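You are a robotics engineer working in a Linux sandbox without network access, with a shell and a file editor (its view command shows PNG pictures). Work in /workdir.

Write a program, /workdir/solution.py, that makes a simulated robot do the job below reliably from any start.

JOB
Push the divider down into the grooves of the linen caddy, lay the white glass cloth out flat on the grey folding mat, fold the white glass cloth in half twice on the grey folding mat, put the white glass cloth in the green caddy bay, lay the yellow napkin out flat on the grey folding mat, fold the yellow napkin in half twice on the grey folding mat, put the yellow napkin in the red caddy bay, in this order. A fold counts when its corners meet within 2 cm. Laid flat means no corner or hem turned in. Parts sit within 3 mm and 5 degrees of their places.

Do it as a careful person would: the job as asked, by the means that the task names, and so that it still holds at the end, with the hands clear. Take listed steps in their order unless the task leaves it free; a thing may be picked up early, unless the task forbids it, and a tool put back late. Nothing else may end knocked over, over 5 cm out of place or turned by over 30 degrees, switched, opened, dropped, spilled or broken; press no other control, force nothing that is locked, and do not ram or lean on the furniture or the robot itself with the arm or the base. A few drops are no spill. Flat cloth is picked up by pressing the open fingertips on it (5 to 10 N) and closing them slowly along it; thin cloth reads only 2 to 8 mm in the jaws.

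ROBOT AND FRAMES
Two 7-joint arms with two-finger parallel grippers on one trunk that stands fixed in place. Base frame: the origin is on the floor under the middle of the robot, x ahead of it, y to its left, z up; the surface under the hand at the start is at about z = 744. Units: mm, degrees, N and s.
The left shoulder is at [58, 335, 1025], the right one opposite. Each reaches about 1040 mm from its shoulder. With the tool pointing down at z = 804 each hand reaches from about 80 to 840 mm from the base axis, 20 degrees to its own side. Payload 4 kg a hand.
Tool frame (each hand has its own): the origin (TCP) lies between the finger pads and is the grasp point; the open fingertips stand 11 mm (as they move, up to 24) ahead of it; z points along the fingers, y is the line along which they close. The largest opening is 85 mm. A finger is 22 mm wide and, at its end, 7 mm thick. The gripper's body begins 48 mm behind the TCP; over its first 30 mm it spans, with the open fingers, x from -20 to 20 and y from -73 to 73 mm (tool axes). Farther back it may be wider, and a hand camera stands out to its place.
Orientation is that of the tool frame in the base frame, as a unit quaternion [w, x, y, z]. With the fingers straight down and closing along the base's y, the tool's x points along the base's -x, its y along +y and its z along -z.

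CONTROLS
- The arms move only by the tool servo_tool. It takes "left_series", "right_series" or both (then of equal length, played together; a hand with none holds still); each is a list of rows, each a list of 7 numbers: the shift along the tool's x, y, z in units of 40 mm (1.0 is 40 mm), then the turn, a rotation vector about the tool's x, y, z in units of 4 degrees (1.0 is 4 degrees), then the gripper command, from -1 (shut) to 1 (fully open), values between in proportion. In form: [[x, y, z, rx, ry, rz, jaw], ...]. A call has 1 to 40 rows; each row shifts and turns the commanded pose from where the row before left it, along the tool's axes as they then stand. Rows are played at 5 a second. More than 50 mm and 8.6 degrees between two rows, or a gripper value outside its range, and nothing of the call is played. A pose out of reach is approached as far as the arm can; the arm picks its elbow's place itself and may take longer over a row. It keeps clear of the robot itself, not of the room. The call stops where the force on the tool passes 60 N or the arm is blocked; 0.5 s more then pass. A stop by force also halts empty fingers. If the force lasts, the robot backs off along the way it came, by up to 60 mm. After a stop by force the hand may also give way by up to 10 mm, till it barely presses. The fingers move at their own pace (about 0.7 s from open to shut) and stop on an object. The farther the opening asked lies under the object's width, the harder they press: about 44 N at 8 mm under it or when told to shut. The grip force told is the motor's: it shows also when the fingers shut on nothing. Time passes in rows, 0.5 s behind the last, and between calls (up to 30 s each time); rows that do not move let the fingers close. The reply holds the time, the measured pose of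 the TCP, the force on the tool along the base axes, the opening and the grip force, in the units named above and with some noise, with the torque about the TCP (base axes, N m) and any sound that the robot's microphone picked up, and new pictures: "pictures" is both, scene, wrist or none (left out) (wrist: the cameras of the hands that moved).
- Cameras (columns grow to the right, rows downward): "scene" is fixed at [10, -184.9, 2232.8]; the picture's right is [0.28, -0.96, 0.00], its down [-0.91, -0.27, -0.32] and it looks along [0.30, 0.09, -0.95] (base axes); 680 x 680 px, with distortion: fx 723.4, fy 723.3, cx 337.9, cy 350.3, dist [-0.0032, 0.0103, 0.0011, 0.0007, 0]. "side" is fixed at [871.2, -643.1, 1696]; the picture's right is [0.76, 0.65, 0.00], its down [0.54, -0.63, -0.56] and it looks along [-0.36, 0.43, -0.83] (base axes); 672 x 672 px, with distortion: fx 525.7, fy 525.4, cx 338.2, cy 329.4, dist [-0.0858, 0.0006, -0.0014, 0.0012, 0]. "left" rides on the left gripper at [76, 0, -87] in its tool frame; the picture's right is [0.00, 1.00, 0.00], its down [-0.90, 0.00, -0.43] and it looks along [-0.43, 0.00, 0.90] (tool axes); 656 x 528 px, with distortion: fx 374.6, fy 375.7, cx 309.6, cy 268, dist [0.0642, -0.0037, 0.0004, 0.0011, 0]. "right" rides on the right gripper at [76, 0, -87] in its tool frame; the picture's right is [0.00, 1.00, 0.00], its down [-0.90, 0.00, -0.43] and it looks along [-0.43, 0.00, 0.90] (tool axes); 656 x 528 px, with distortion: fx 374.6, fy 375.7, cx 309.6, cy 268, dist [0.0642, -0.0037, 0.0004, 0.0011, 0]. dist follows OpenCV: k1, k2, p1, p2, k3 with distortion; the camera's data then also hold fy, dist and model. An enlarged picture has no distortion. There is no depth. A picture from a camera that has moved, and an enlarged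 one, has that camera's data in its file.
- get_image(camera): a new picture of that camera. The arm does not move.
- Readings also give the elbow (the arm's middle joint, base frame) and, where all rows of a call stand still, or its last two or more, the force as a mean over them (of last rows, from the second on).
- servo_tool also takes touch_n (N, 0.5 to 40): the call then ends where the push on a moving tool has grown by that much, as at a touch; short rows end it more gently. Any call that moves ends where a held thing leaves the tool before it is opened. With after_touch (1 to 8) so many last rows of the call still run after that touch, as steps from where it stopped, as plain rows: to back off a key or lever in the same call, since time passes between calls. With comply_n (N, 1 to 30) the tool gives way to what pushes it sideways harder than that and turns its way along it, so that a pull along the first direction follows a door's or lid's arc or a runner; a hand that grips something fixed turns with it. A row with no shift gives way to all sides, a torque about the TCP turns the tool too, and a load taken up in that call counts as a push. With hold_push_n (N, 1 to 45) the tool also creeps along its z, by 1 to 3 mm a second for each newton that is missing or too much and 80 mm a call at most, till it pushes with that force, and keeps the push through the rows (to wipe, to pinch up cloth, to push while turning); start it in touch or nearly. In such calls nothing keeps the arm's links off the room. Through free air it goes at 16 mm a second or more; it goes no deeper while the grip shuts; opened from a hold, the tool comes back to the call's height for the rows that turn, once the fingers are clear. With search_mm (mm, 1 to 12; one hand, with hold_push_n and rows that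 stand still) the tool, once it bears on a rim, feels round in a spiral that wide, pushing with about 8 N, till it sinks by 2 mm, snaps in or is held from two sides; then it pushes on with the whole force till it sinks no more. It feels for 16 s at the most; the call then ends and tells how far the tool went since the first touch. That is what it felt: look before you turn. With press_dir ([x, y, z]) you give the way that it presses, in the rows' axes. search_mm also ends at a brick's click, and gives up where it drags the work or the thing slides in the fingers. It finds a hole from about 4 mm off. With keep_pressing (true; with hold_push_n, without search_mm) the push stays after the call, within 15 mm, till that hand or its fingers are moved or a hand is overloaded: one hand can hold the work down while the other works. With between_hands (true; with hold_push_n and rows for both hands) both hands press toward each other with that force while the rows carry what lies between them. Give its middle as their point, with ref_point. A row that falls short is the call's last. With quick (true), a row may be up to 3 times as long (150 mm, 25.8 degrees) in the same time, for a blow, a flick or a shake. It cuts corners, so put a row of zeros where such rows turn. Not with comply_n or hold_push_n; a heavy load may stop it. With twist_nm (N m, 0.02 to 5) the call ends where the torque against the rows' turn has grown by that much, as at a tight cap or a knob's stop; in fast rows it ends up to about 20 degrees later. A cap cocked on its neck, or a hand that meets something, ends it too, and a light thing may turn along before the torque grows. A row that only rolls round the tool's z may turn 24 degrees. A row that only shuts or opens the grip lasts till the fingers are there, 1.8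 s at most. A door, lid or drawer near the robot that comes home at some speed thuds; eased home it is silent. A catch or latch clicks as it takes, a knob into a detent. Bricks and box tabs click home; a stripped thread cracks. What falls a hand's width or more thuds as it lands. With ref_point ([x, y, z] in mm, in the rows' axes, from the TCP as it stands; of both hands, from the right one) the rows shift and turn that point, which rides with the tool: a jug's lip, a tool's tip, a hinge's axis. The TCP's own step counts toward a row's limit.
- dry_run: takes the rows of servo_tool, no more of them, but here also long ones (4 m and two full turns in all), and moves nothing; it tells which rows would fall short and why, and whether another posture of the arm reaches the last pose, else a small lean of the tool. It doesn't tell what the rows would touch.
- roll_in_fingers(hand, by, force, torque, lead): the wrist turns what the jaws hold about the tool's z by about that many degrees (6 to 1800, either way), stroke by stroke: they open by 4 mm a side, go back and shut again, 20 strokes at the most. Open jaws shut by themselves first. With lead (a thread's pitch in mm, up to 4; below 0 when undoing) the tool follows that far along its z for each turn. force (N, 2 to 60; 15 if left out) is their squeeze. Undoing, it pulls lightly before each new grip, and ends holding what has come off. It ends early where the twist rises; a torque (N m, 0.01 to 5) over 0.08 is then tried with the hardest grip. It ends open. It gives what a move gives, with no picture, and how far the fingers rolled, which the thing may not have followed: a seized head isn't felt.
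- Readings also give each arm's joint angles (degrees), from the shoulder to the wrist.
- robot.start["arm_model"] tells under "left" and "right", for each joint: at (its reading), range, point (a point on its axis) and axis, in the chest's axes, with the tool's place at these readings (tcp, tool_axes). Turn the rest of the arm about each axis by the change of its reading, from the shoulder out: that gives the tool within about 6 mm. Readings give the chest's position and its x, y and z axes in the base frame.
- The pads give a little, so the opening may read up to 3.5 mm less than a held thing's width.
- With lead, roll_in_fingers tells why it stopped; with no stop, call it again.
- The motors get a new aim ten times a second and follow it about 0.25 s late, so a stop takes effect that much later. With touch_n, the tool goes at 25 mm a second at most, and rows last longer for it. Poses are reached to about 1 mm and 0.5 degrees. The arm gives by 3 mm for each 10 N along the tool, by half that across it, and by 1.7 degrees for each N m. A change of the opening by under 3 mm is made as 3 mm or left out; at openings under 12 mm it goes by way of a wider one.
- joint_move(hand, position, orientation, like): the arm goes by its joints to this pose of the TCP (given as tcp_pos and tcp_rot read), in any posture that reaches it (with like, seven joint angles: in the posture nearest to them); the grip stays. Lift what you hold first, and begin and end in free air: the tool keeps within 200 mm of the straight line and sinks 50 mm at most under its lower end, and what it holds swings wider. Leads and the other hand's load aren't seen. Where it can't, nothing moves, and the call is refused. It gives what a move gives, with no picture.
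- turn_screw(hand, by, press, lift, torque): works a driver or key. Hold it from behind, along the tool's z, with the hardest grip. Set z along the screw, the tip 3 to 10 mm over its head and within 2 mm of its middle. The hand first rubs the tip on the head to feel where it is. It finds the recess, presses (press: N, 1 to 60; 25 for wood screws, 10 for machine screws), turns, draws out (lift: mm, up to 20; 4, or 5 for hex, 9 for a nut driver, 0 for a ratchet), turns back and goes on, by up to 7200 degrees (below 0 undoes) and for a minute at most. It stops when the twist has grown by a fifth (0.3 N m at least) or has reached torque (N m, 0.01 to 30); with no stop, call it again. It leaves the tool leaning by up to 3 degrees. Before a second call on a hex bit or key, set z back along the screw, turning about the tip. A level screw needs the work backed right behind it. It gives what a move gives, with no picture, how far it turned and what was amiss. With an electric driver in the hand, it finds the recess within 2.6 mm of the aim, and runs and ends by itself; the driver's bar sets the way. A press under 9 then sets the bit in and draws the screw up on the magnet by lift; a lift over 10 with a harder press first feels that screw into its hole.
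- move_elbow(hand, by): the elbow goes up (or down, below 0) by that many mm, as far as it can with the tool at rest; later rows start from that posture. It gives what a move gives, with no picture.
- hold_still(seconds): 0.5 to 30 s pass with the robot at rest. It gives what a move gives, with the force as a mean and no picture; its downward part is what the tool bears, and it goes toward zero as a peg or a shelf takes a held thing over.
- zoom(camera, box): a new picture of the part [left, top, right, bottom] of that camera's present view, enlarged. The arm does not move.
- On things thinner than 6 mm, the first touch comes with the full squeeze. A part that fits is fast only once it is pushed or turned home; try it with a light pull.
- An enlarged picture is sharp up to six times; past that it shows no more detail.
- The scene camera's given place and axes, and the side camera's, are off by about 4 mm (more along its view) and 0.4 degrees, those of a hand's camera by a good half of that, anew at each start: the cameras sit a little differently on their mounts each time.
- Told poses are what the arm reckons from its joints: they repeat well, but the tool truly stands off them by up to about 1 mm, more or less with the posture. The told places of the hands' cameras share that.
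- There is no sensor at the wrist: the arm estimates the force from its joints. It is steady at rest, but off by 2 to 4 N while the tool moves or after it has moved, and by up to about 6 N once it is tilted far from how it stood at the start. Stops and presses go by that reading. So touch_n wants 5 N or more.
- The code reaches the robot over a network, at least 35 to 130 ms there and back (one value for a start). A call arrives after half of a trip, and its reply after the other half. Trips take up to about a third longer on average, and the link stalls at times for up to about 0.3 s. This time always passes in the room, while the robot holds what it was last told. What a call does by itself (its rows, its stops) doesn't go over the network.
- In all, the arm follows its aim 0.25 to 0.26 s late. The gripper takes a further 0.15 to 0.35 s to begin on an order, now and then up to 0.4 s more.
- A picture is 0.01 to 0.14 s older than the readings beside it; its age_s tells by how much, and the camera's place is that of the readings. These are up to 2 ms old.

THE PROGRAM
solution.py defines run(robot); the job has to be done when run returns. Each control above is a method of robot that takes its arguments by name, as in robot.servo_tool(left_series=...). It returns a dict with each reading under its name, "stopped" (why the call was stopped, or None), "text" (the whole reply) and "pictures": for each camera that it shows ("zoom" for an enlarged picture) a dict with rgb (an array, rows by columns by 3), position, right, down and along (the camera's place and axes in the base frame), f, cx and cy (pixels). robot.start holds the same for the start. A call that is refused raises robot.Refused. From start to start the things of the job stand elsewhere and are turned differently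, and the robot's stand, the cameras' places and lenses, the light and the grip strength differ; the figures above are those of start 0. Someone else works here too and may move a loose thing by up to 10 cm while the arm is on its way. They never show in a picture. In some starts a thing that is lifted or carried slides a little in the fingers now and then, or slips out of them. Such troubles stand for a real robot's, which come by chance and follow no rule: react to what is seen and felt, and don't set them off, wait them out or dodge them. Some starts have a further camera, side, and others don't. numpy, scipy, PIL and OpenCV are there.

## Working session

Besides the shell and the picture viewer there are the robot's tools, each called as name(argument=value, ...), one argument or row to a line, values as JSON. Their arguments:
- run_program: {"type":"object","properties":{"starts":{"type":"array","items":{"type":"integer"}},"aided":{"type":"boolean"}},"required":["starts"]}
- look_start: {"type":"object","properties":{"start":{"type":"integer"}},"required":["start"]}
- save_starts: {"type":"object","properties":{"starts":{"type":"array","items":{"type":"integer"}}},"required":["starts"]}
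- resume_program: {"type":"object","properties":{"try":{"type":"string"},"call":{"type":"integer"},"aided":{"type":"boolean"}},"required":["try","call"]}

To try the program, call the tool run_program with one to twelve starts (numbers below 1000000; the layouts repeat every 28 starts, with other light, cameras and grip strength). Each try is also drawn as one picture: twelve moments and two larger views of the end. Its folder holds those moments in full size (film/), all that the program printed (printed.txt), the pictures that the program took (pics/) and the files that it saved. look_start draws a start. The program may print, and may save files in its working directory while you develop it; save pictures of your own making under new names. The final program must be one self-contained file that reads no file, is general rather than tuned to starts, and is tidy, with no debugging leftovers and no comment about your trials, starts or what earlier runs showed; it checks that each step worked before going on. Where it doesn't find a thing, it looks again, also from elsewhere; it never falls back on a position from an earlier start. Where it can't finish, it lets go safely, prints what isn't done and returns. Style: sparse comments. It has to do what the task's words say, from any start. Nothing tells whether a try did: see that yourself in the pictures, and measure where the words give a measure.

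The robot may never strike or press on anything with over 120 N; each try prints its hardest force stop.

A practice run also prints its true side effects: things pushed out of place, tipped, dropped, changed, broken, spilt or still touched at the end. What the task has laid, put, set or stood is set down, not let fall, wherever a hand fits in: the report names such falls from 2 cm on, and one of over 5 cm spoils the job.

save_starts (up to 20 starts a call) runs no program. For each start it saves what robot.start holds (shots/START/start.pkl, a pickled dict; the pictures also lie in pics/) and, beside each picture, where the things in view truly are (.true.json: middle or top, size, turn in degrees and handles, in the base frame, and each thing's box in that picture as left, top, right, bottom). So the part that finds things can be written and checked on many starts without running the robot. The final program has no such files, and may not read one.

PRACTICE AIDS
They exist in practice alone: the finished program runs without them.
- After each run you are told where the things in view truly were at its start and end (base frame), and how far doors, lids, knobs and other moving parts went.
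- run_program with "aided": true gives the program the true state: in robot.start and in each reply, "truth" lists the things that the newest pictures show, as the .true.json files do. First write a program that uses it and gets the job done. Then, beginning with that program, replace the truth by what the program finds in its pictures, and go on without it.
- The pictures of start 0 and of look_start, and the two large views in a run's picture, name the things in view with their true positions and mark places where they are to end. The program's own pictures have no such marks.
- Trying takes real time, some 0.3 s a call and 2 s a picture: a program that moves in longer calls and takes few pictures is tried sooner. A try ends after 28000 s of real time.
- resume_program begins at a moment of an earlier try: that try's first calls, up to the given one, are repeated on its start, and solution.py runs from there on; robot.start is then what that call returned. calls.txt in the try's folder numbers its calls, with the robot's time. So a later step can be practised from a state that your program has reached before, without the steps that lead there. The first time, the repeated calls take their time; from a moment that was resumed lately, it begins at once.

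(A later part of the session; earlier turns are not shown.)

```bash
cd /workdir && cat src/sight.py
```

```text
class View:
    """One wrist picture with its camera model and its colours relative to the mat's grey."""

    def __init__(self, picture, mount, grey):
        axes = np.array([picture["right"], picture["down"], picture["along"]], float)
        self.picture = picture
        self.eye = np.array(picture["position"], float) + mount[:3] @ axes
        self.axes = Rotation.from_rotvec(mount[3:], degrees=True).as_matrix() @ axes
        self.f = np.array([picture["f"], picture.get("fy", picture["f"])], float)
        self.centre = np.array([picture["cx"], picture["cy"]], float)
        self.dist = np.array(picture.get("dist", [0] * 5), float)
        self.grey = grey
        self.rgb = cv2.GaussianBlur(np.asarray(picture["rgb"], np.float32), (0, 0), 0.7) + 2

    def slopes(self, points):
        q = (np.asarray(points, float) - self.eye) @ self.axes.T
        return np.clip(q[..., :2] / np.maximum(q[..., 2:], 1e-3), -1.5, 1.5)

    def pixels(self, points):
        x, y = np.moveaxis(self.slopes(points), -1, 0)
        k1, k2, p1, p2, k3 = self.dist
        r = x * x + y * y
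        gain = 1 + r * (k1 + r * (k2 + r * k3))
        u = x * gain + 2 * p1 * x * y + p2 * (r + 2 * x * x)
        v = y * gain + 2 * p2 * x * y + p1 * (r + 2 * y * y)
        return np.stack([u, v], -1) * self.f + self.centre

    def shows(self, points):
        x, y = np.moveaxis(self.slopes(points), -1, 0)
        p = self.pixels(points)
        size = np.array(self.rgb.shape[1::-1])
        fingers = (y > 0.11) & (abs(x) > 0.28) | (y > 0.58)
        return np.all((p > 1) & (p < size - 2), -1) & ~fingers

    def colours(self, points):
        return self.sample(self.pixels(points))

    def sample(self, pixels):
        u, v = np.moveaxis(pixels.astype(np.float32), -1, 0)
        return cv2.remap(self.rgb, u, v, cv2.INTER_LINEAR, borderMode=cv2.BORDER_REPLICATE) / self.grey


class Patch:
    """What one or more views show at an array of points, sorted into materials."""

    def __init__(self, views, points):
        self.points = points
        self.rgb = np.ones(points.shape)
        self.seen = np.zeros(points.shape[:2], bool)
        for view in views:
            fresh = view.shows(points) & ~self.seen
            self.rgb[fresh] = view.colours(points)[fresh]
            self.seen |= fresh
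        self.logs = np.log(self.rgb)
        r, g, b = np.moveaxis(self.logs, -1, 0)
        red, blue, self.warmth = r - g, b - g, r - b
        self.pallor = self.warmth + 0.12 * g
        kinds = {
            "mat": (self.pallor < 0.15) & (g > -1.2),
            "white": (self.pallor >= 0.15) & (self.warmth < 0.37) & (red > -0.15) & (g > -0.3),
            "yellow": (blue < -0.72) & (red > 0) & (red < 0.45) & (g > -0.5),
            "green": red < -0.25,
            "red": (red > 0.8) & (blue > -0.45),
            "wood": (self.warmth > 0.37) & (blue > -0.7) & (red > 0) & (red < 0.5),
            "any": True,
        }
        self.mask = {kind: mask & self.seen for kind, mask in kinds.items()}

    def share(self, kind, size):
        """Mean over a box: 1 where the material shows, -1 where another does, 0 where nothing is seen."""
        step = norm(self.points[1, 0] - self.points[0, 0])
        return ndimage.uniform_filter(2.0 * self.mask[kind] - self.seen, np.round(np.divide(size, step)), mode="constant")

    def blob(self, kind, among=True):
        mask = ndimage.binary_opening(self.mask[kind] & among, np.ones((3, 3)))
        labels, count = ndimage.label(mask)
        if not count:
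            return mask
        return ndimage.binary_fill_holes(labels == 1 + np.argmax(np.bincount(labels.ravel())[1:]))


def grid(middle, half, z, step, way=X):
    """Points on a level; rows advance along way, columns to its left."""
    s, t = (np.arange(-h, h + step / 2, step) for h in half)
    return at(middle, z) + s[:, None, None] * way + t[None, :, None] * left_of(way)


def best_pose(views, around, half, z, step, angles, score):
    """The score, place and direction at which score(patch) peaks."""
    found = []
    for angle in angles:
        patch = Patch(views, grid(around, (half, half), z, step, toward(angle)))
        scores = score(patch)
        best = np.unravel_index(np.argmax(scores), scores.shape)
        found.append((scores[best], patch.points[best], toward(angle)))
    return max(found, key=lambda entry: entry[0])


def edge_points(view, middle, out, half, inner, outer, weights, reach=9.0):
    """Points where material inner gives way to outer, near a line that faces out."""
    step = 0.25
    along = np.arange(-half, half + 1, 2.0)
    across = np.arange(-reach - 4, reach + 4, step)
    patch = Patch([view], middle + along[:, None, None] * left_of(out) + across[None, :, None] * out)
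    slope = ndimage.gaussian_filter(patch.rgb @ weights, (1.5, 3), order=(0, 1))
    found = []
    for i in range(2, len(along) - 2, 3):
        j = 16 + int(np.argmax(slope[i, 16:-16]))
        if patch.mask[inner][i, j - 12] and (patch.mask[outer] & ~patch.mask[inner])[i, j + 12]:
            found.append(patch.points[i, j])
    return np.array(found).reshape(-1, 3)


def robust(residuals, start):
    return optimize.least_squares(residuals, start, loss="soft_l1", f_scale=0.4).x


class Eyes:
    def __init__(self, arms):
        self.arms = arms
        self.mount = {h: np.zeros(6) for h in HANDS}
        self.grey = {h: np.ones(3) for h in HANDS}

    def view(self, h, picture=None):
        return View(picture or self.arms.now["pictures"][h], self.mount[h], self.grey[h])

    def vantage(self, h, point, height, yaw=180.0, opening=OPEN):
        """A pose whose camera looks straight down on the point, or as near as the arm gets."""
        frame = leaned(upright(yaw), toward(yaw), 25)
        return self.arms.drawn_in(h, at(point, MAT_TOP + height) - frame @ CAMERA, frame), frame, opening

    def look(self, h, *how):
        self.arms.travel({h: self.vantage(h, *how)}, pictures="wrist")
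        return self.view(h)

    def overview(self, h, point, height):
        """Looks with the point in the middle of the part of the picture that the fingers leave clear."""
        for back in range(0, 400, 10):
            frame = leaned(upright(180), -X, 10 + math.degrees(math.atan2(back, height)))
            place = at(point - X * back, MAT_TOP + height) - frame @ CAMERA
            if self.arms.spare_reach(h, place, frame) > 10:
                break
        self.arms.travel({h: (place, frame, OPEN)}, pictures="wrist")
        return self.view(h)

    def survey(self, middle=(560.0, 0.0)):
        self.arms.travel({h: self.vantage(h, at(middle, 0) + SIDE[h] * 330 * Y, 600) for h in HANDS},
                         pictures="wrist")
        return [self.view(h) for h in HANDS]

    def balance(self):
        """Takes the bluest part of the table's middle, the mat, as each camera's grey."""
        for h in HANDS:
            self.grey[h] = np.ones(3)
            patch = Patch([self.view(h)], grid((580, -80), (190, 280), MAT_TOP, 4))
            warmth = ndimage.uniform_filter(patch.warmth, 5)[patch.seen]
            self.grey[h] = np.median(patch.rgb[patch.seen][warmth < np.percentile(warmth, 20)], 0)
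        return [self.view(h) for h in HANDS]

    def find_mat(self, views):
        patch = Patch(views[::-1], grid((560, -60), (380, 560), MAT_TOP, 4))
        score = ndimage.uniform_filter(patch.mask["mat"] * 1.0 - patch.mask["wood"], MAT_SIZE // 4, mode="constant")
        best = np.unravel_index(np.argmax(score), score.shape)
        return patch.points[best] if score[best] > 0.5 else None

    def table_edge(self, views, mat):
        patch = Patch(views[::-1], grid(mat - X * 240 - Y * 60, (64, 120), TABLE, 2))
        wood = (patch.mask["wood"] & (patch.logs[..., 1] > -0.3)).sum(1) > patch.seen.sum(1) / 2
        return patch.points[len(wood) - 3 - np.argmin(wood[-4::-1]), 0, 0]

    def calibrate(self, h, mat, pictures):
        """Fits a camera's mount to the mat's edges; several pictures give the mat's place too."""
        sides = [(sign * axis, MAT_SIZE[i] / 2, MAT_SIZE[1 - i] / 2) for i, axis in enumerate((X, Y)) for sign in (1, -1)]
        marks = []
        for picture in pictures:
            view = self.view(h, picture)
            for out, distance, half in sides:
                points = edge_points(view, mat + out * distance, out, half - 12, "mat", "wood", (1, 0, -1), 14)
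                if len(points) > 20:
                    marks.append((picture, np.c_[view.slopes(points), np.ones(len(points))], out, distance))
        if len(marks) < 2 * len(pictures):
            return None

        def residuals(p):
            parts = [p[3:6] / 4, p[6:] / (0.4, 0.4, 0.02), (p[:3] - start[:3]) * (20 if len(pictures) == 1 else 0)]
            for picture, slopes, out, distance in marks:
                view = View(picture, p[3:], None)
                rays = slopes @ view.axes
                points = view.eye + rays * (MAT_TOP - view.eye[2]) / rays[:, 2:]
                parts.append(((points - at(p, 0)) @ turned(UP, p[2]) @ out - distance) * (2 / len(rays)) ** 0.5)
            return np.concatenate(parts)

        start = np.r_[mat[:2], np.zeros(7)]
        fit = robust(residuals, start)
        self.mount[h] = fit[3:]
        return at(fit, MAT_TOP)


class Outline:
    """The largest piece of one cloth's colour, as points on a level."""

    def __init__(self, patch, kind, among=True):
        blob = patch.blob(kind, among)
        self.points = patch.points[blob]
        self.cell = norm(patch.points[1, 0] - patch.points[0, 0]) ** 2
        self.area = len(self.points) * self.cell
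        self.whole = blob.any() and ndimage.binary_erosion(patch.seen, iterations=2)[blob].mean() > 0.999

    def middle(self):
        return self.points.mean(0)

    def axis(self, near):
        """The direction of the sides that run most nearly along near."""
        angle = cv2.minAreaRect(self.points[:, :2].astype(np.float32))[2]
        return max((toward(angle + 90 * k) for k in range(4)), key=lambda way: way @ near)

    def corners(self, way):
        """Near left, near right, far right and far left, looking along way."""
        diagonals = [s * way + t * left_of(way) for s, t in ((-1, 1), (-1, -1), (1, -1), (1, 1))]
        return np.array([self.points[np.argsort(self.points @ d)[-3:]].mean(0) + d for d in diagonals])

    def corner_angle(self, corner):
        return 360 * self.cell * np.sum(np.linalg.norm(self.points - corner, axis=1) < 20) / (math.pi * 20 ** 2)

    def edge(self, point, way, half):
        """Where a band through the point leaves the cloth."""
        offsets = self.points - point
        return point + way * np.percentile(offsets[abs(offsets @ left_of(way)) < half] @ way, 99.7)


class Caddy:
    """Its middle, the line of its grooves and the way from its middle to the green bay."""

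    def __init__(self, middle, to_green):
        self.middle = at(middle, CADDY_FLOOR)
        self.to_green = unit(flat(to_green))
        self.line = outward(left_of(self.to_green))

    def bay(self, colour):
        return self.middle + self.to_green * BAY_OFFSET * (1 if colour == "green" else -1)

    def off_walls(self, points):
        offsets = abs((points - self.middle) @ np.c_[self.to_green, self.line]) - CADDY_HALF + 4
        return abs(offsets.max(-1))

    @classmethod
    def spot(cls, views, around, filled=False):
        def score(patch):
            patch.mask["green"] |= patch.mask["white"] & filled
            green, red = (patch.share(colour, (174, 2 * FLOOR_HALF)) for colour in ("green", "red"))
            return np.roll(green, -20, 0) + np.roll(red, 20, 0)

        share, middle, to_green = best_pose(views, around, 380, CADDY_FLOOR, BAY_OFFSET / 20, range(0, 360, 4), score)
        return cls(middle, to_green) if share > 0.7 else None

    def refined(self, view):
        """Fits the pose to the borders of the two coloured floors."""
        fit = self
        for reach in (12.0, 3.0):
            marks = []
            for colour, sign, weights in (("green", 1, (1, -1, 0)), ("red", -1, (-0.3, 1, 0))):
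                inward = -sign * fit.to_green
                sides = [(fit.middle - inward * FLOOR_GAP, inward, 90, -FLOOR_GAP)]
                sides += [(fit.bay(colour) + s * fit.line * FLOOR_HALF, s * fit.line, 65, FLOOR_HALF) for s in (1, -1)]
                for middle, out, half, distance in sides:
                    marks.append((edge_points(view, middle, out, half, colour, "any", weights, reach), out, distance))
            if min(len(marks[i][0]) + len(marks[i + 3][0]) for i in range(3)) < 8:
                return None
            x, y, turn = robust(lambda p: np.concatenate(
                [(points - at(p, 0)) @ turned(UP, p[2]) @ out - distance for points, out, distance in marks]),
                np.r_[fit.middle[:2], 0])
            fit = Caddy((x, y), turned(UP, turn) @ fit.to_green)
        return fit


def board_poses(p):
    """Feet and axes (along, across, up) for rows of x, y, lowest z, yaw, pitch and roll."""
    axes = Rotation.from_euler("ZYX", p[:, 3:], degrees=True).as_matrix()
    corners = DIVIDER_OUTLINE @ axes.transpose(0, 2, 1)
    feet = p[:, :3] - axes[:, :, 2] * (DIVIDER_HEIGHT / 2, DIVIDER_HEIGHT / 2, 0)
    feet[:, 2] += 4 * abs(axes[:, 2, 1]) - corners[..., 2].min(1)
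    return feet, axes


def board_fit(view, feet, axes, gap):
    """For each pose, how well the divider's outline runs between dark brown and something else."""
    corners = feet[:, None] + DIVIDER_OUTLINE @ axes.transpose(0, 2, 1)
    start = view.pixels(corners)
    sides = np.roll(start, -1, 1) - start
    out = sides[..., ::-1] * (1, -1)
    out *= np.sign((out * start).sum((1, 2), keepdims=True)) / (np.linalg.norm(out, axis=-1, keepdims=True) + 1e-6)
    thickness = abs(((view.pixels(corners + 4 * axes[:, None, :, 1]) - start) * out).sum(-1, keepdims=True))
    side, t = np.divmod(np.cumsum(np.repeat(1 / RIM_SAMPLES, RIM_SAMPLES)) - 0.03, 1)
    side = side.astype(int)
    rim = (start + out * thickness)[:, side] + sides[:, side] * t[:, None]
    outer = np.log(view.sample(rim + out[:, side] * gap))
    inner = np.log(view.sample(rim - out[:, side] * np.minimum(gap, thickness[:, side] + 2)))
    r, g, b = np.moveaxis(inner, -1, 0)
    brown = np.minimum.reduce([r - g - 0.08, 0.85 - r + g, g - b - 0.02, 0.4 - g]).clip(0, 0.1) * 10
    return (brown * np.tanh(1.5 * np.linalg.norm(outer - inner, axis=-1))).mean(1)


def locate_divider(views, caddy, around, reach, standing, seed=0):
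    """Score, foot and axes of the divider, however it stands or lies."""
    def misfit(p, gap):
        feet, axes = board_poses(p.T)
        in_wall = np.all([caddy.off_walls(feet + axes[:, :, 0] * along) < 14 for along in (-45, 45)], 0)
        return 0.5 * in_wall - np.mean([board_fit(view, feet, axes, gap) for view in views], 0)

    def search(bounds, gap, size, rounds):
        return optimize.differential_evolution(misfit, bounds, (gap,), "rand1bin", rounds, size, tol=0, polish=False,
                                               recombination=0.9, mutation=(0.2, 0.6), seed=seed, vectorized=True,
                                               updating="deferred")

    def polish(p):
        slack = np.array([7, 7, 3, 4, 8, 10]) * (1, 1, p[4] != 0, 1, p[4] != 0, p[5] != 0)
        return search(np.c_[p - slack, p + slack], 1.5, 25, 80)

    place = [(c - reach, c + reach) for c in around[:2]]
    kinds = [[(745, 745), (0, 180), (0, 0), (0, 0)]]
    if not standing:
        kinds += [[(739, 749), (0, 180), (-22, 22), (0, 0)]]
        kinds += [[(739, 749), (yaw, yaw + 180), (-22, 22), (60, 120)] for yaw in (0, 180)]
    fit = min((polish(search(place + kind, 4, 70, 150).x) for kind in kinds), key=lambda fit: fit.fun)
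    feet, axes = board_poses(fit.x[None])
    return -fit.fun, feet[0], axes[0]
```

```bash
cd /workdir && cat src/room.py src/divider.py src/main.py; cat dev/dbg.py; cat dev/e49.py; cat dev/mk.sh
```

```text
class Room:
    """The robot with what it knows of the mat and the caddy."""

    def __init__(self, robot):
        self.arms = Arms(robot)
        self.eyes = Eyes(self.arms)
        self.mat = self.caddy = self.edge = None

    def get_bearings(self):
        for h in HANDS:
            self.arms.unwind(h, (430, SIDE[h] * 330, 1020))
        for middle in ((560, 0), (480, -100), (620, 100)):
            self.eyes.survey(middle)
            views = self.eyes.balance()
            mat = self.eyes.find_mat(views)
            if mat is None:
                continue
            self.caddy = self.caddy or Caddy.spot(views[::-1], mat - 400 * Y)
            pictures = [self.eyes.look("right", mat + toward(yaw) * 50, 400, yaw).picture for yaw in (90, 180, 270)]
            self.mat = self.eyes.calibrate("right", mat, pictures)
            if self.mat is not None and self.caddy:
                self.edge = self.eyes.table_edge(views, self.mat)
                self.park("right")
                self.eyes.calibrate("left", self.mat, [self.eyes.overview("left", self.mat + Y * 120, 560).picture])
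                self.park("left")
                return
        raise Trouble("the mat or the caddy can't be found")

    def find_caddy(self, aside=0.0, opening=OPEN, filled=False):
        """Measures the caddy anew with the right hand's camera."""
        for height in (330, 330, 520, 330):
            point = self.caddy.middle - self.caddy.line * 70 + self.caddy.to_green * aside
            view = self.eyes.look("right", point, height, heading(self.caddy.line) + 180, opening)
            rough = Caddy.spot([view], self.caddy.middle, filled)
            fit = rough and rough.refined(view)
            log('caddy', height, rough and I(rough.middle), fit and (I(fit.middle), round(heading(fit.line))), thing(self.arms, 'linen') and thing(self.arms, 'linen')['centre'])
            import pickle; pickle.dump((dict(view.picture), self.eyes.mount['right'], view.grey, self.caddy.middle, thing(self.arms, 'linen')), open('caddy%d.pkl' % self.arms.now['clock'], 'wb'))
            self.caddy = fit or rough or self.caddy
            if (fit or filled and rough) and height < 400:
                return self.caddy
        raise Trouble("the caddy can't be found")

    def park(self, h):
        place = np.array([430, self.mat[1] + SIDE[h] * 400, 980])
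        if norm(self.arms.place(h) - place) > 10:
            self.arms.travel({h: (place, upright(180), OPEN)})
            if max(abs(self.arms.now[h + "_joint angles"][i]) for i in (2, 4)) > 50:
                log('unwind', h, I(self.arms.now[h + "_joint angles"]))
                self.arms.unwind(h, place)

    def withdraw(self):
        """Sets down what the hands still hold, opens them and lifts them clear."""
        arms = self.arms
        for h in HANDS:
            with contextlib.suppress(arms.robot.Refused):
                if arms.opening[h] == SHUT and arms.width(h) > 0.8:
                    arms.move({h: (at(arms.place(h), TABLE + TIP),)}, step=10, touch_n=6)
                arms.grip([h], OPEN)
                arms.move({h: (at(arms.place(h), max(arms.place(h)[2], 930)),)})


def standing(way):
    return np.c_[way, left_of(way), UP]


class Hold:
    """A hand's pose on the divider, in the board's axes (along, across, up) from the middle of its foot."""

    def __init__(self, arms, h, place, frame):
        self.arms, self.h, self.place, self.frame = arms, h, np.array(place, float), frame

    def pose(self, foot, axes, opening=SHUT):
        return foot + axes @ self.place, axes @ self.frame, opening

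    def goal(self, *pose):
        return {self.h: self.pose(*pose)}

    def foot(self):
        return self.arms.place(self.h) - self.arms.frame(self.h) @ self.frame.T @ self.place

    def firm(self):
        return 4 < self.arms.width(self.h) < 11

    def close(self, **options):
        stages = [self.arms.pose(self.h, opening=w) for w in (40, 32, 24, 18, 13, SHUT, SHUT)]
        self.arms.follow({self.h: stages}, **options)
        return self.firm()

    def let_go(self):
        self.arms.grip([self.h], 50)
        self.arms.shift([self.h], UP * 70)


class Divider:
    """Takes the divider from where it stands or has fallen and seats it in the caddy's grooves."""

    def __init__(self, room):
        self.room, self.arms, self.eyes = room, room.arms, room.eyes
        self.near = room.mat + X * 235
        self.untouched = True

    def fit(self):
        for _ in range(7):
            foot, axes = self.find()
            self.near, self.untouched = foot, False
            if abs(axes[2, 1]) > 0.5:
                self.set_up(foot, axes)
            elif hold := self.pick(foot, axes):
                if axes[2, 2] < 0.999:
                    self.stand_on_mat(hold)
                elif self.insert(hold) and self.press_home():
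                    return
        raise Trouble("the divider won't go into its grooves")

    def find(self):
        views = []
        for i, offset in enumerate(((-140, -70), (20, -90), (-110, 30), (-60, -190), (-180, -30))):
            views.append(self.eyes.look("right", self.near + at(offset, 0), 420, 270))
            if i == 0 and not self.untouched:
                continue
            score, foot, axes = locate_divider(views[-3:], self.room.caddy, self.near, 130 + 20 * i, i == 0, i)
            log('locate', i, round(score, 2), I(foot + axes[:, 2] * 35), I(axes[:, 0] * 100), I(axes[:, 2] * 100), thing(self.arms, 'divider'))
            if score < 0.57:
                continue
            way = outward(axes[:, 0])
            axes = np.c_[way, np.cross(axes[:, 2], way), axes[:, 2]]
            if axes[2, 2] < 0.999:
                return foot, axes
            view = self.eyes.look("right", foot + left_of(way) * 130 - way * 75, 350, heading(way) + 180)
            score, foot, axes = locate_divider([view], self.room.caddy, foot, 15, True)
            log('  close', round(score, 2), np.round(foot + axes[:, 2] * 35, 1))
            if score > 0.57:
                return foot, standing(outward(axes[:, 0]))
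        raise Trouble("the divider can't be found")

    def plan(self, foot, axes):
        """The least slanted hold in reach; tipping the board a little toward the robot gains reach."""
        options = itertools.product(range(0, 21), range(0, 51, 5), (0, 15, 30))
        for tip, lean, offset in sorted(options, key=lambda o: o[0] / 3 + (o[1] / 40) ** 2 + o[2] / 40):
            hold = Hold(self.arms, "right", (-offset, 0, 57), leaned(upright(180), -X, lean))
            tipped = turned(-axes[:, 0], tip) @ axes
            if self.arms.spare_reach("right", *hold.pose(foot, tipped)[:2]) > 3:
                return hold, tipped
        raise Trouble("the divider is out of reach")

    def pick(self, foot, axes):
        arms = self.arms
        hold, tipped = self.plan(foot, axes)
        up = tipped[:, 2]
        arms.travel(hold.goal(foot + up * 45, tipped, 50), 890)
        blocked = arms.move(hold.goal(foot, tipped, 50), touch_n=14)["stopped"]
        if blocked or not hold.close():
            hold.let_go()
            return None
        arms.move(hold.goal(foot + up * 30, tipped), step=10)
        arms.move(hold.goal(at(foot - X * 30, 812), standing(unit(flat(axes[:, 0])))), step=20)
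        return hold if hold.firm() else None

    def stand_on_mat(self, hold):
        self.near, axes = self.room.mat - Y * 20, standing(toward(70))
        self.arms.travel(hold.goal(self.near + UP * 45, axes), 880)
        if not hold.firm():
            self.near = hold.foot()
            return
        self.arms.move(hold.goal(self.near - UP * 8, axes), step=5, touch_n=6)
        hold.let_go()

    def set_up(self, foot, axes):
        """The right hand lifts the lying board by its edges, the left takes it over and stands it on the mat."""
        arms, up = self.arms, axes[:, 2]
        face = axes[:, 1] * np.sign(axes[2, 1])
        axes = np.c_[np.cross(face, up), face, up]
        edges = Hold(arms, "right", (0, 12, 35), -np.c_[X, UP, Y])
        arms.travel(edges.goal(foot + face * 30, axes, OPEN), 890)
        if arms.move(edges.goal(foot - face * 12, axes, OPEN), step=5, touch_n=6)["stopped"]:
            arms.shift(["right"], face * 5)
        arms.grip(["right"], SHUT)
        log('flat', grips(arms), I(edges.foot() - foot))
        if not 64 < arms.width("right") < 74:
            arms.grip(["right"], OPEN)
            arms.shift(["right"], UP * 70)
            clear = unit(flat(self.room.mat - foot)) * 70
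            arms.drag("right", foot + up * 35 + face * 7, clear, 6, 8)
            self.near = foot + clear
            return
        edges.place = (arms.place("right") - foot) @ axes
        foot, axes = np.array([480, self.room.mat[1] / 2, 850]), turned(X, -45) @ standing(-X)
        faces = Hold(arms, "left", (-75, 0, 42), upright(0))
        arms.travel(edges.goal(foot, axes), 880)
        self.near = edges.foot()
        arms.travel(faces.goal(foot + axes[:, 2] * 70, axes, 45), 950)
        arms.move(faces.goal(foot, axes, 45), step=15)
        faces.close(comply_n=6)
        log('taken', grips(arms), I(arms.force('left')))
        if arms.width("left") > 4:
            arms.grip(["right"], OPEN)
            arms.shift(["right"], axes[:, 1] * 90)
            self.room.park("right")
            self.stand_on_mat(Hold(arms, "left", (75, 0, 42), upright(180)))
            self.room.park("left")
        else:
            faces.let_go()
            self.room.park("left")
            lying = turned(X, -90) @ standing(-X)
            arms.travel(edges.goal(self.room.mat + UP * 30, lying))
            arms.move(edges.goal(self.room.mat - UP * 10, lying), step=5, touch_n=6)
            arms.move({"right": (arms.place("right") + UP * 2, None, OPEN)})
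            self.near = edges.foot()

    def insert(self, hold):
        """One end goes into its groove and against the wall, then the other end follows."""
        arms, caddy = self.arms, self.room.caddy
        arms.move(hold.goal(at(caddy.middle, 830), standing(caddy.line)), step=30)
        if hold.firm():
            caddy = self.room.find_caddy(35, SHUT)

        def goal(along, depth, tilt):
            axes = turned(left_of(caddy.line), tilt) @ standing(caddy.line)
            corner = at(caddy.middle, CADDY_RIM - depth) + caddy.line * (DIVIDER_HALF + along)
            return hold.goal(corner - axes[:, 0] * DIVIDER_HALF, axes)

        steps = (((-2.5, -32, 3), {}), ((-2.5, 8, 3), {"touch_n": 10}), ((3.0, 8, 3), {"step": 3}),
                 ((2.0, 8, 0), {"turn": 1, "touch_n": 12}), ((2.0, 33, 0), {"touch_n": 12}))
        for (along, depth, tilt), options in steps:
            self.near = hold.foot()
            if not hold.firm():
                hold.let_go()
                return False
            if along == 3.0:
                depth = min(depth, CADDY_RIM - hold.foot()[2] + 5)
            r = arms.move(goal(along, depth, tilt), **options)
            log('step', r['stopped'] and 'touch', np.round(hold.foot() - caddy.middle, 1), I(arms.force('right')))
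        down = [float(c) for c in arms.frame("right").T @ -UP]
        arms.follow({"right": [arms.pose("right")] * 8}, hold_push_n=18, press_dir=down)
        log('pushed', np.round(hold.foot() - caddy.middle, 1))
        if hold.firm() and hold.foot()[2] > CADDY_RIM - 7:
            arms.shift(["right"], UP * 45)
            self.stand_on_mat(hold)
            return False
        hold.let_go()
        return True

    def press_home(self):
        arms, caddy = self.arms, self.room.caddy
        seated = DIVIDER_FOOT + DIVIDER_HEIGHT
        arms.travel({"right": (at(caddy.middle, seated + TIP + 30), closing_along(caddy.line), SHUT)})
        if arms.shift(["right"], -UP * 38, step=6, touch_n=6)["stopped"]:
            arms.press(["right"], 28, 8)
        top = arms.tip("right")[2]
        log('top', top)
        arms.shift(["right"], UP * 60)
        return abs(top - seated) < 2.5


def run(robot):
    room = Room(robot)
    steps = [("the divider", lambda: (room.get_bearings(), Divider(room).fit())),
             ("the white glass cloth", lambda: Cloth(room, "white", 280, 360, "green").stow()),
             ("the yellow napkin", lambda: Cloth(room, "yellow", 302, 299, "red").stow())]
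    try:
        while steps:
            steps[0][1]()
            del steps[0]
    except (Trouble, robot.Refused) as trouble:
        print(f"Stopped: {trouble}. Not done: {', '.join(name for name, _ in steps)}.")
    room.withdraw()

import os, re, time
T0 = time.time()
def log(*a):
    with open('log.txt', 'a') as f: print('[%d]' % (time.time() - T0), *a, file=f)
def I(v): return np.round(np.array(v, float)).astype(int).tolist()
def startno():
    return int(re.search(r'start(\d+)', os.getcwd()).group(1))
SEEN = {}
def thing(b, name):
    for t in b.now.get('truth', []): SEEN[t['name']] = t
    for n, t in SEEN.items():
        if name in n: return t
def corners(b, name): return np.array(thing(b, name)['own_corners'])
def state(b, name, tag=''):
    t = thing(b, name); log(tag, I(t['own_corners']), t['top_z'], t['lies_open'], 't', b.now['clock'])
def grips(b): return [(b.width(h), b.now[h + '_finger_force']) for h in HANDS]
def variant():
    import fcntl, json
    with open('/workdir/dev/queue.txt', 'r+') as f:
        fcntl.flock(f, fcntl.LOCK_EX); L = f.read().splitlines(); f.seek(0); f.truncate(); f.write('\n'.join(L[1:]))
    log('VARIANT', L[0]); return eval('dict(' + L[0] + ')')
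def resumed(robot):
    if 'arm_model' not in robot.start:
        import pickle; s = pickle.load(open('/workdir/shots/0/start.pkl', 'rb'))
        for k in ('arm_model', 'chest position'): robot.start.setdefault(k, s[k])
    return Arms(robot)
def peek(b, p, half=170, cam='side'):
    import json
    if cam not in b.robot.start['pictures']: cam = 'scene'
    v = View(b.robot.start['pictures'][cam])
    c = v.pixels(np.array(p, float)); r = half * v.f[0] / norm(p - v.eye)
    b.call('zoom', camera=cam, box=[int(max(0, c[0] - r)), int(max(0, c[1] - r)), int(min(670, c[0] + r)), int(min(670, c[1] + r))])
def aim(b, h, target, way, dist=260, down=40):
    # point the wrist camera at target from direction `way` (level, from target to camera)
    d = -(unit(way) * math.cos(math.radians(down)) + UP * math.sin(math.radians(down)))
    right = unit(np.cross(d, UP)); dn = np.cross(d, right)
    cam = np.array([[0, 1, 0], [-.9, 0, -.43], [-.43, 0, .9]]); cam /= np.linalg.norm(cam, axis=1)[:, None]
    F = np.array([right, dn, d]).T @ cam
    u, _, vt = np.linalg.svd(F); F = u @ vt
    return (np.array(target) - d * dist - F @ np.array([76, 0, -87.]), F, 85)
_call = Arms.call
def _logged(self, control, **k):
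    r = _call(self, control, **k)
    s = r.get('stopped'); snd = re.findall(r'[^\n]*(?:sound|thud|click)[^\n]*', r['text'])
    if (s and 'as was asked' not in s) or snd: log('  !!', r.get('clock'), (s or '')[:110], snd)
    return r
Arms.call = _logged
NOTES = []
def note(c, tag, *extra):
    import pickle
    t = thing(c.arms, c.colour)
    if t is None: return
    C = np.array(t['own_corners']); way = getattr(c, 'way', None); d = dict(tag=tag, colour=c.colour, C=C, way=way, mat=c.mat, t=dict(t))
    spread = max(norm(p - q) for p in C for q in C)
    if tag == 'see':
        v, o = extra; d.update(view=dict(picture={k: v.picture[k] for k in v.picture}, mount=c.eyes.mount['left' if v.grey is c.eyes.grey['left'] else 'right'], grey=v.grey), points=o.points.astype(np.float32), near=c.near)
    elif extra: d['extra'] = extra
    if spread < 90 and way is not None:
        G = (C - C.mean(0)) @ np.array([-way, -left_of(way)]).T
        log(c.colour, tag, 'a', I(G[:, 0]), 'b', I(G[:, 1]), 'SPREAD', round(spread), 'at', I(C.mean(0) - c.mat), t['top_z'], t['lies_open'], 't', round(c.arms.now['clock']))
    elif norm(C[0] - C[3]) < 70:
        v = unit(flat(C[1] + C[2] - C[0] - C[3])); M = np.array([np.cross(UP, v), v]).T
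        log(c.colour, tag, 'gapL', I((C[3] - C[0]) @ M), 'gapR', I((C[2] - C[1]) @ M), 'len', round(norm(C[0] - C[1])), round(norm(C[2] - C[3])), I(C[2:] - c.mat), t['top_z'], t['lies_open'], 't', round(c.arms.now['clock']),
            [I((p - C.mean(0)) @ M) for p in extra] if tag == 'spots' else '')
    else:
        e = ''
        if tag == 'see' and len(o.points) > 99:
            E = o.corners(o.axis(X)); e = [I((min(E, key=lambda q: norm(q - p)) - p)[:2]) for p in C], o.whole
        log(c.colour, tag, I(C - c.mat), t['top_z'], t['lies_open'], 'err', e, 't', round(c.arms.now['clock']))
    NOTES.append(d); pickle.dump(d, open('note%03d.pkl' % len(NOTES), 'wb'))

_follow = Arms.follow
def _flogged(self, paths, *a, **k):
    r = _follow(self, paths, *a, **k)
    if not r['stopped'] and not {'hold_push_n', 'comply_n', 'touch_n'} & set(k):
        off = {h: I(self.place(h) - paths[h][-1][0]) for h in paths if norm(self.place(h) - paths[h][-1][0]) > 11}
        if off: log('  SHORT', off, [(I(self.place(h)), I(self.now[h + '_joint angles'])) for h in off], 'REACH' if 'out of reach' in r['text'] else '')
    return r
Arms.follow = _flogged
def sides(C): return [round(norm(C[i] - C[(i + 1) % 4])) for i in range(4)]
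def zoom_at(b, p, half=220, cam='side'):
    if cam not in b.robot.start['pictures']: cam = 'scene'
    v = View(b.robot.start['pictures'][cam], np.zeros(6), 1)
    c = v.pixels(np.array(p, float)); r = half * v.f[0] / norm(p - v.eye)
    b.call('zoom', camera=cam, box=[int(max(0, c[0] - r)), int(max(0, c[1] - r)), int(min(670, c[0] + r)), int(min(670, c[1] + r))])

def hang_note(c, way, tag='hang'):
    b = c.arms; C = corners(b, c.colour); m = (b.tip('left') + b.tip('right')) / 2; u = left_of(way)
    log(' ', tag, 's', I((C - m) @ way), 'b', I((C - m) @ -u), 'z', I(C[:, 2] - 745), grips(b))
    zoom_at(b, m - UP * 80, 150)
def stage(c, way, tag):
    C = corners(c.arms, c.colour)
    if tag == 'flat': c.C0 = C; return
    log('  stage', tag, 'in', I((C - c.C0) @ way * (1, -1, -1, 1)), 'b', I((C - c.C0) @ -left_of(way)), I(c.arms.force('left') @ np.c_[left_of(way), UP]), I(c.arms.force('right') @ np.c_[left_of(way), UP]))
    if tag == 'pinched': zoom_at(c.arms, c.arms.tip('right') + left_of(way) * 50, 110)

VS = [dict(), dict(ew=40), dict(ew=54, gap=0), dict(slide=0, e_in=12, e_lean=12, gap=0), dict(slide=0, e_in=12, e_lean=7, gap=0), dict(slide=0, e_in=9, e_lean=16, gap=0, ew=40)]
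def run(robot):
    room = Room(robot); room.get_bearings(); n = startno() // 28
    c = Cloth(room, 'white', 280, 360, 'green'); c.V = VS[n % 6]; log('VARIANT', c.V)
    try:
        c.see(560, TABLE + 2); c.fold_across(); c.fold_along()
        log('REDO'); c.open_out(); c.hang_and_drape(-X); c.see(480, MAT_TOP + 1)
        if c.lies_flat(): c.fold_across(); c.fold_along()
    except (Trouble, Slip) as t: log('TROUBLE', repr(t))
#!/bin/bash
cd /workdir; cat src/motion.py src/sight.py src/room.py dev/dbg.py src/divider.py src/cloth.py dev/$1.py > solution.py; python3 -m pyflakes solution.py 2>/dev/null | grep -v "imported but\|redefin"; python3 -c "import solution"
```

```bash
cd /workdir; cat dev/np.py; cat dev/nf.py; cat dev/f4.sh; cat dev/f5.sh
```

```text
# np.py COLS SIZE half run:start:i,j ... rectified note views -> pics/m.png
import sys,glob,pickle; sys.path.insert(0,'/workdir')
from solution import *
from PIL import Image, ImageDraw
cols,size,half=int(sys.argv[1]),int(sys.argv[2]),float(sys.argv[3]); tiles=[]
for a in sys.argv[4:]:
    run,s,ix=a.split(':')
    N=[pickle.load(open(f,'rb')) for f in sorted(glob.glob(f'/workdir/runs/{run}_start{s}/note*.pkl'))]
    N=[n for n in N if 'view' in n]
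    for i in ([int(i) for i in ix.split(',')] if ix else range(len(N))):
        if not -len(N)<=i<len(N): continue
        n=N[i]; v=View(n['view']['picture'],n['view']['mount'],n['view']['grey']); c=np.array(n['t']['centre'],float); z=float(n['points'][0,2]) if len(n['points']) else 745
        st=2*half/size; G=grid(c,(half,half),z,st)[::-1,::-1]
        px=v.pixels(G).astype(np.float32); im=cv2.remap(np.asarray(n['view']['picture']['rgb']),px[...,0],px[...,1],cv2.INTER_CUBIC).astype(float)
        im=np.clip(im*235/np.percentile(im,99.5),0,255).astype(np.uint8)
        I_=Image.fromarray(im[:size,:size]); d=ImageDraw.Draw(I_)
        for k,p in enumerate(n['C']):
            x,y=(c[1]+half-p[1])/st,(c[0]+half-p[0])/st; d.ellipse([x-2,y-2,x+2,y+2],fill=['red','lime','cyan','magenta'][k])
        d.text((3,3),f'{s}:{i}',fill='red'); tiles.append(I_)
M=Image.new('RGB',(cols*size,-(-len(tiles)//cols)*size))
for k,t in enumerate(tiles): M.paste(t,(k%cols*size,k//cols*size))
M.save('/workdir/pics/m.png')
# prints run:start:index of the views around fold 2
import sys,glob,pickle
out=[]
for d in sorted(glob.glob(f'/workdir/runs/{sys.argv[1]}_start*')):
    N=[pickle.load(open(f,'rb')) for f in sorted(glob.glob(d+'/note*.pkl'))]; k=-1; ix=[]
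    for i,n in enumerate(N):
        if 'view' in n: k+=1
        if n['tag']=='spots': ix+=[k+int(o) for o in sys.argv[2].split(',')]
    out.append(f"{sys.argv[1]}:{d.split('start')[1]}:"+','.join(map(str,ix)))
print(' '.join(out))
#!/bin/bash
for d in $(ls -d /workdir/runs/$1_start* | sort -V); do [ -n "$2" ] && [[ ! " $2 " =~ " ${d##*_start} " ]] && continue; echo "== ${d##*_start}"; grep -A2 -E "spots" $d/log.txt | grep -E "shut|pinch" > /tmp/keep; (grep -nE "VARIANT|TROUBLE|SPREAD|spots|!!|Error|NUDGE|REDO|SLIP|flat\?|REACH" $d/log.txt; grep -nFf /tmp/keep $d/log.txt) | sort -n | grep -vE "gate|down a|draped|gripped" | sed 's/^[0-9]*:\[[0-9]*\] //; s/len.*t [0-9]*//; s/ at \[.*//; s/^white //; s/^yellow //; s/stopped in row//; s/; the commanded.*//; s/(the readings.*//' | tr -d ",':" | cut -c1-100; done
#!/bin/bash
for d in $(ls -d /workdir/runs/$1_start* | sort -V); do [ -n "$2" ] && [[ ! " $2 " =~ " ${d##*_start} " ]] && continue; echo -n "== ${d##*_start} "; grep -A4 -E "spots" $d/log.txt | grep -E "shut|pinch " > /tmp/keep; (grep -nE "VARIANT|TROUBLE|SPREAD|spots|!!|Error|NUDGE|SLIP|flat\?|REACH|stage|hang s" $d/log.txt; grep -nFf /tmp/keep $d/log.txt) | sort -n | grep -vE "gate|down a|draped|gripped|shut" | sed 's/^[0-9]*:\[[0-9]*\] //; s/len.*t [0-9]*//; s/ at \[.*//; s/^white //; s/^yellow //; s/stopped in row//; s/; the commanded.*//; s/(the readings.*//; s/  stage//' | tr -d ",':" | cut -c1-100; done
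```

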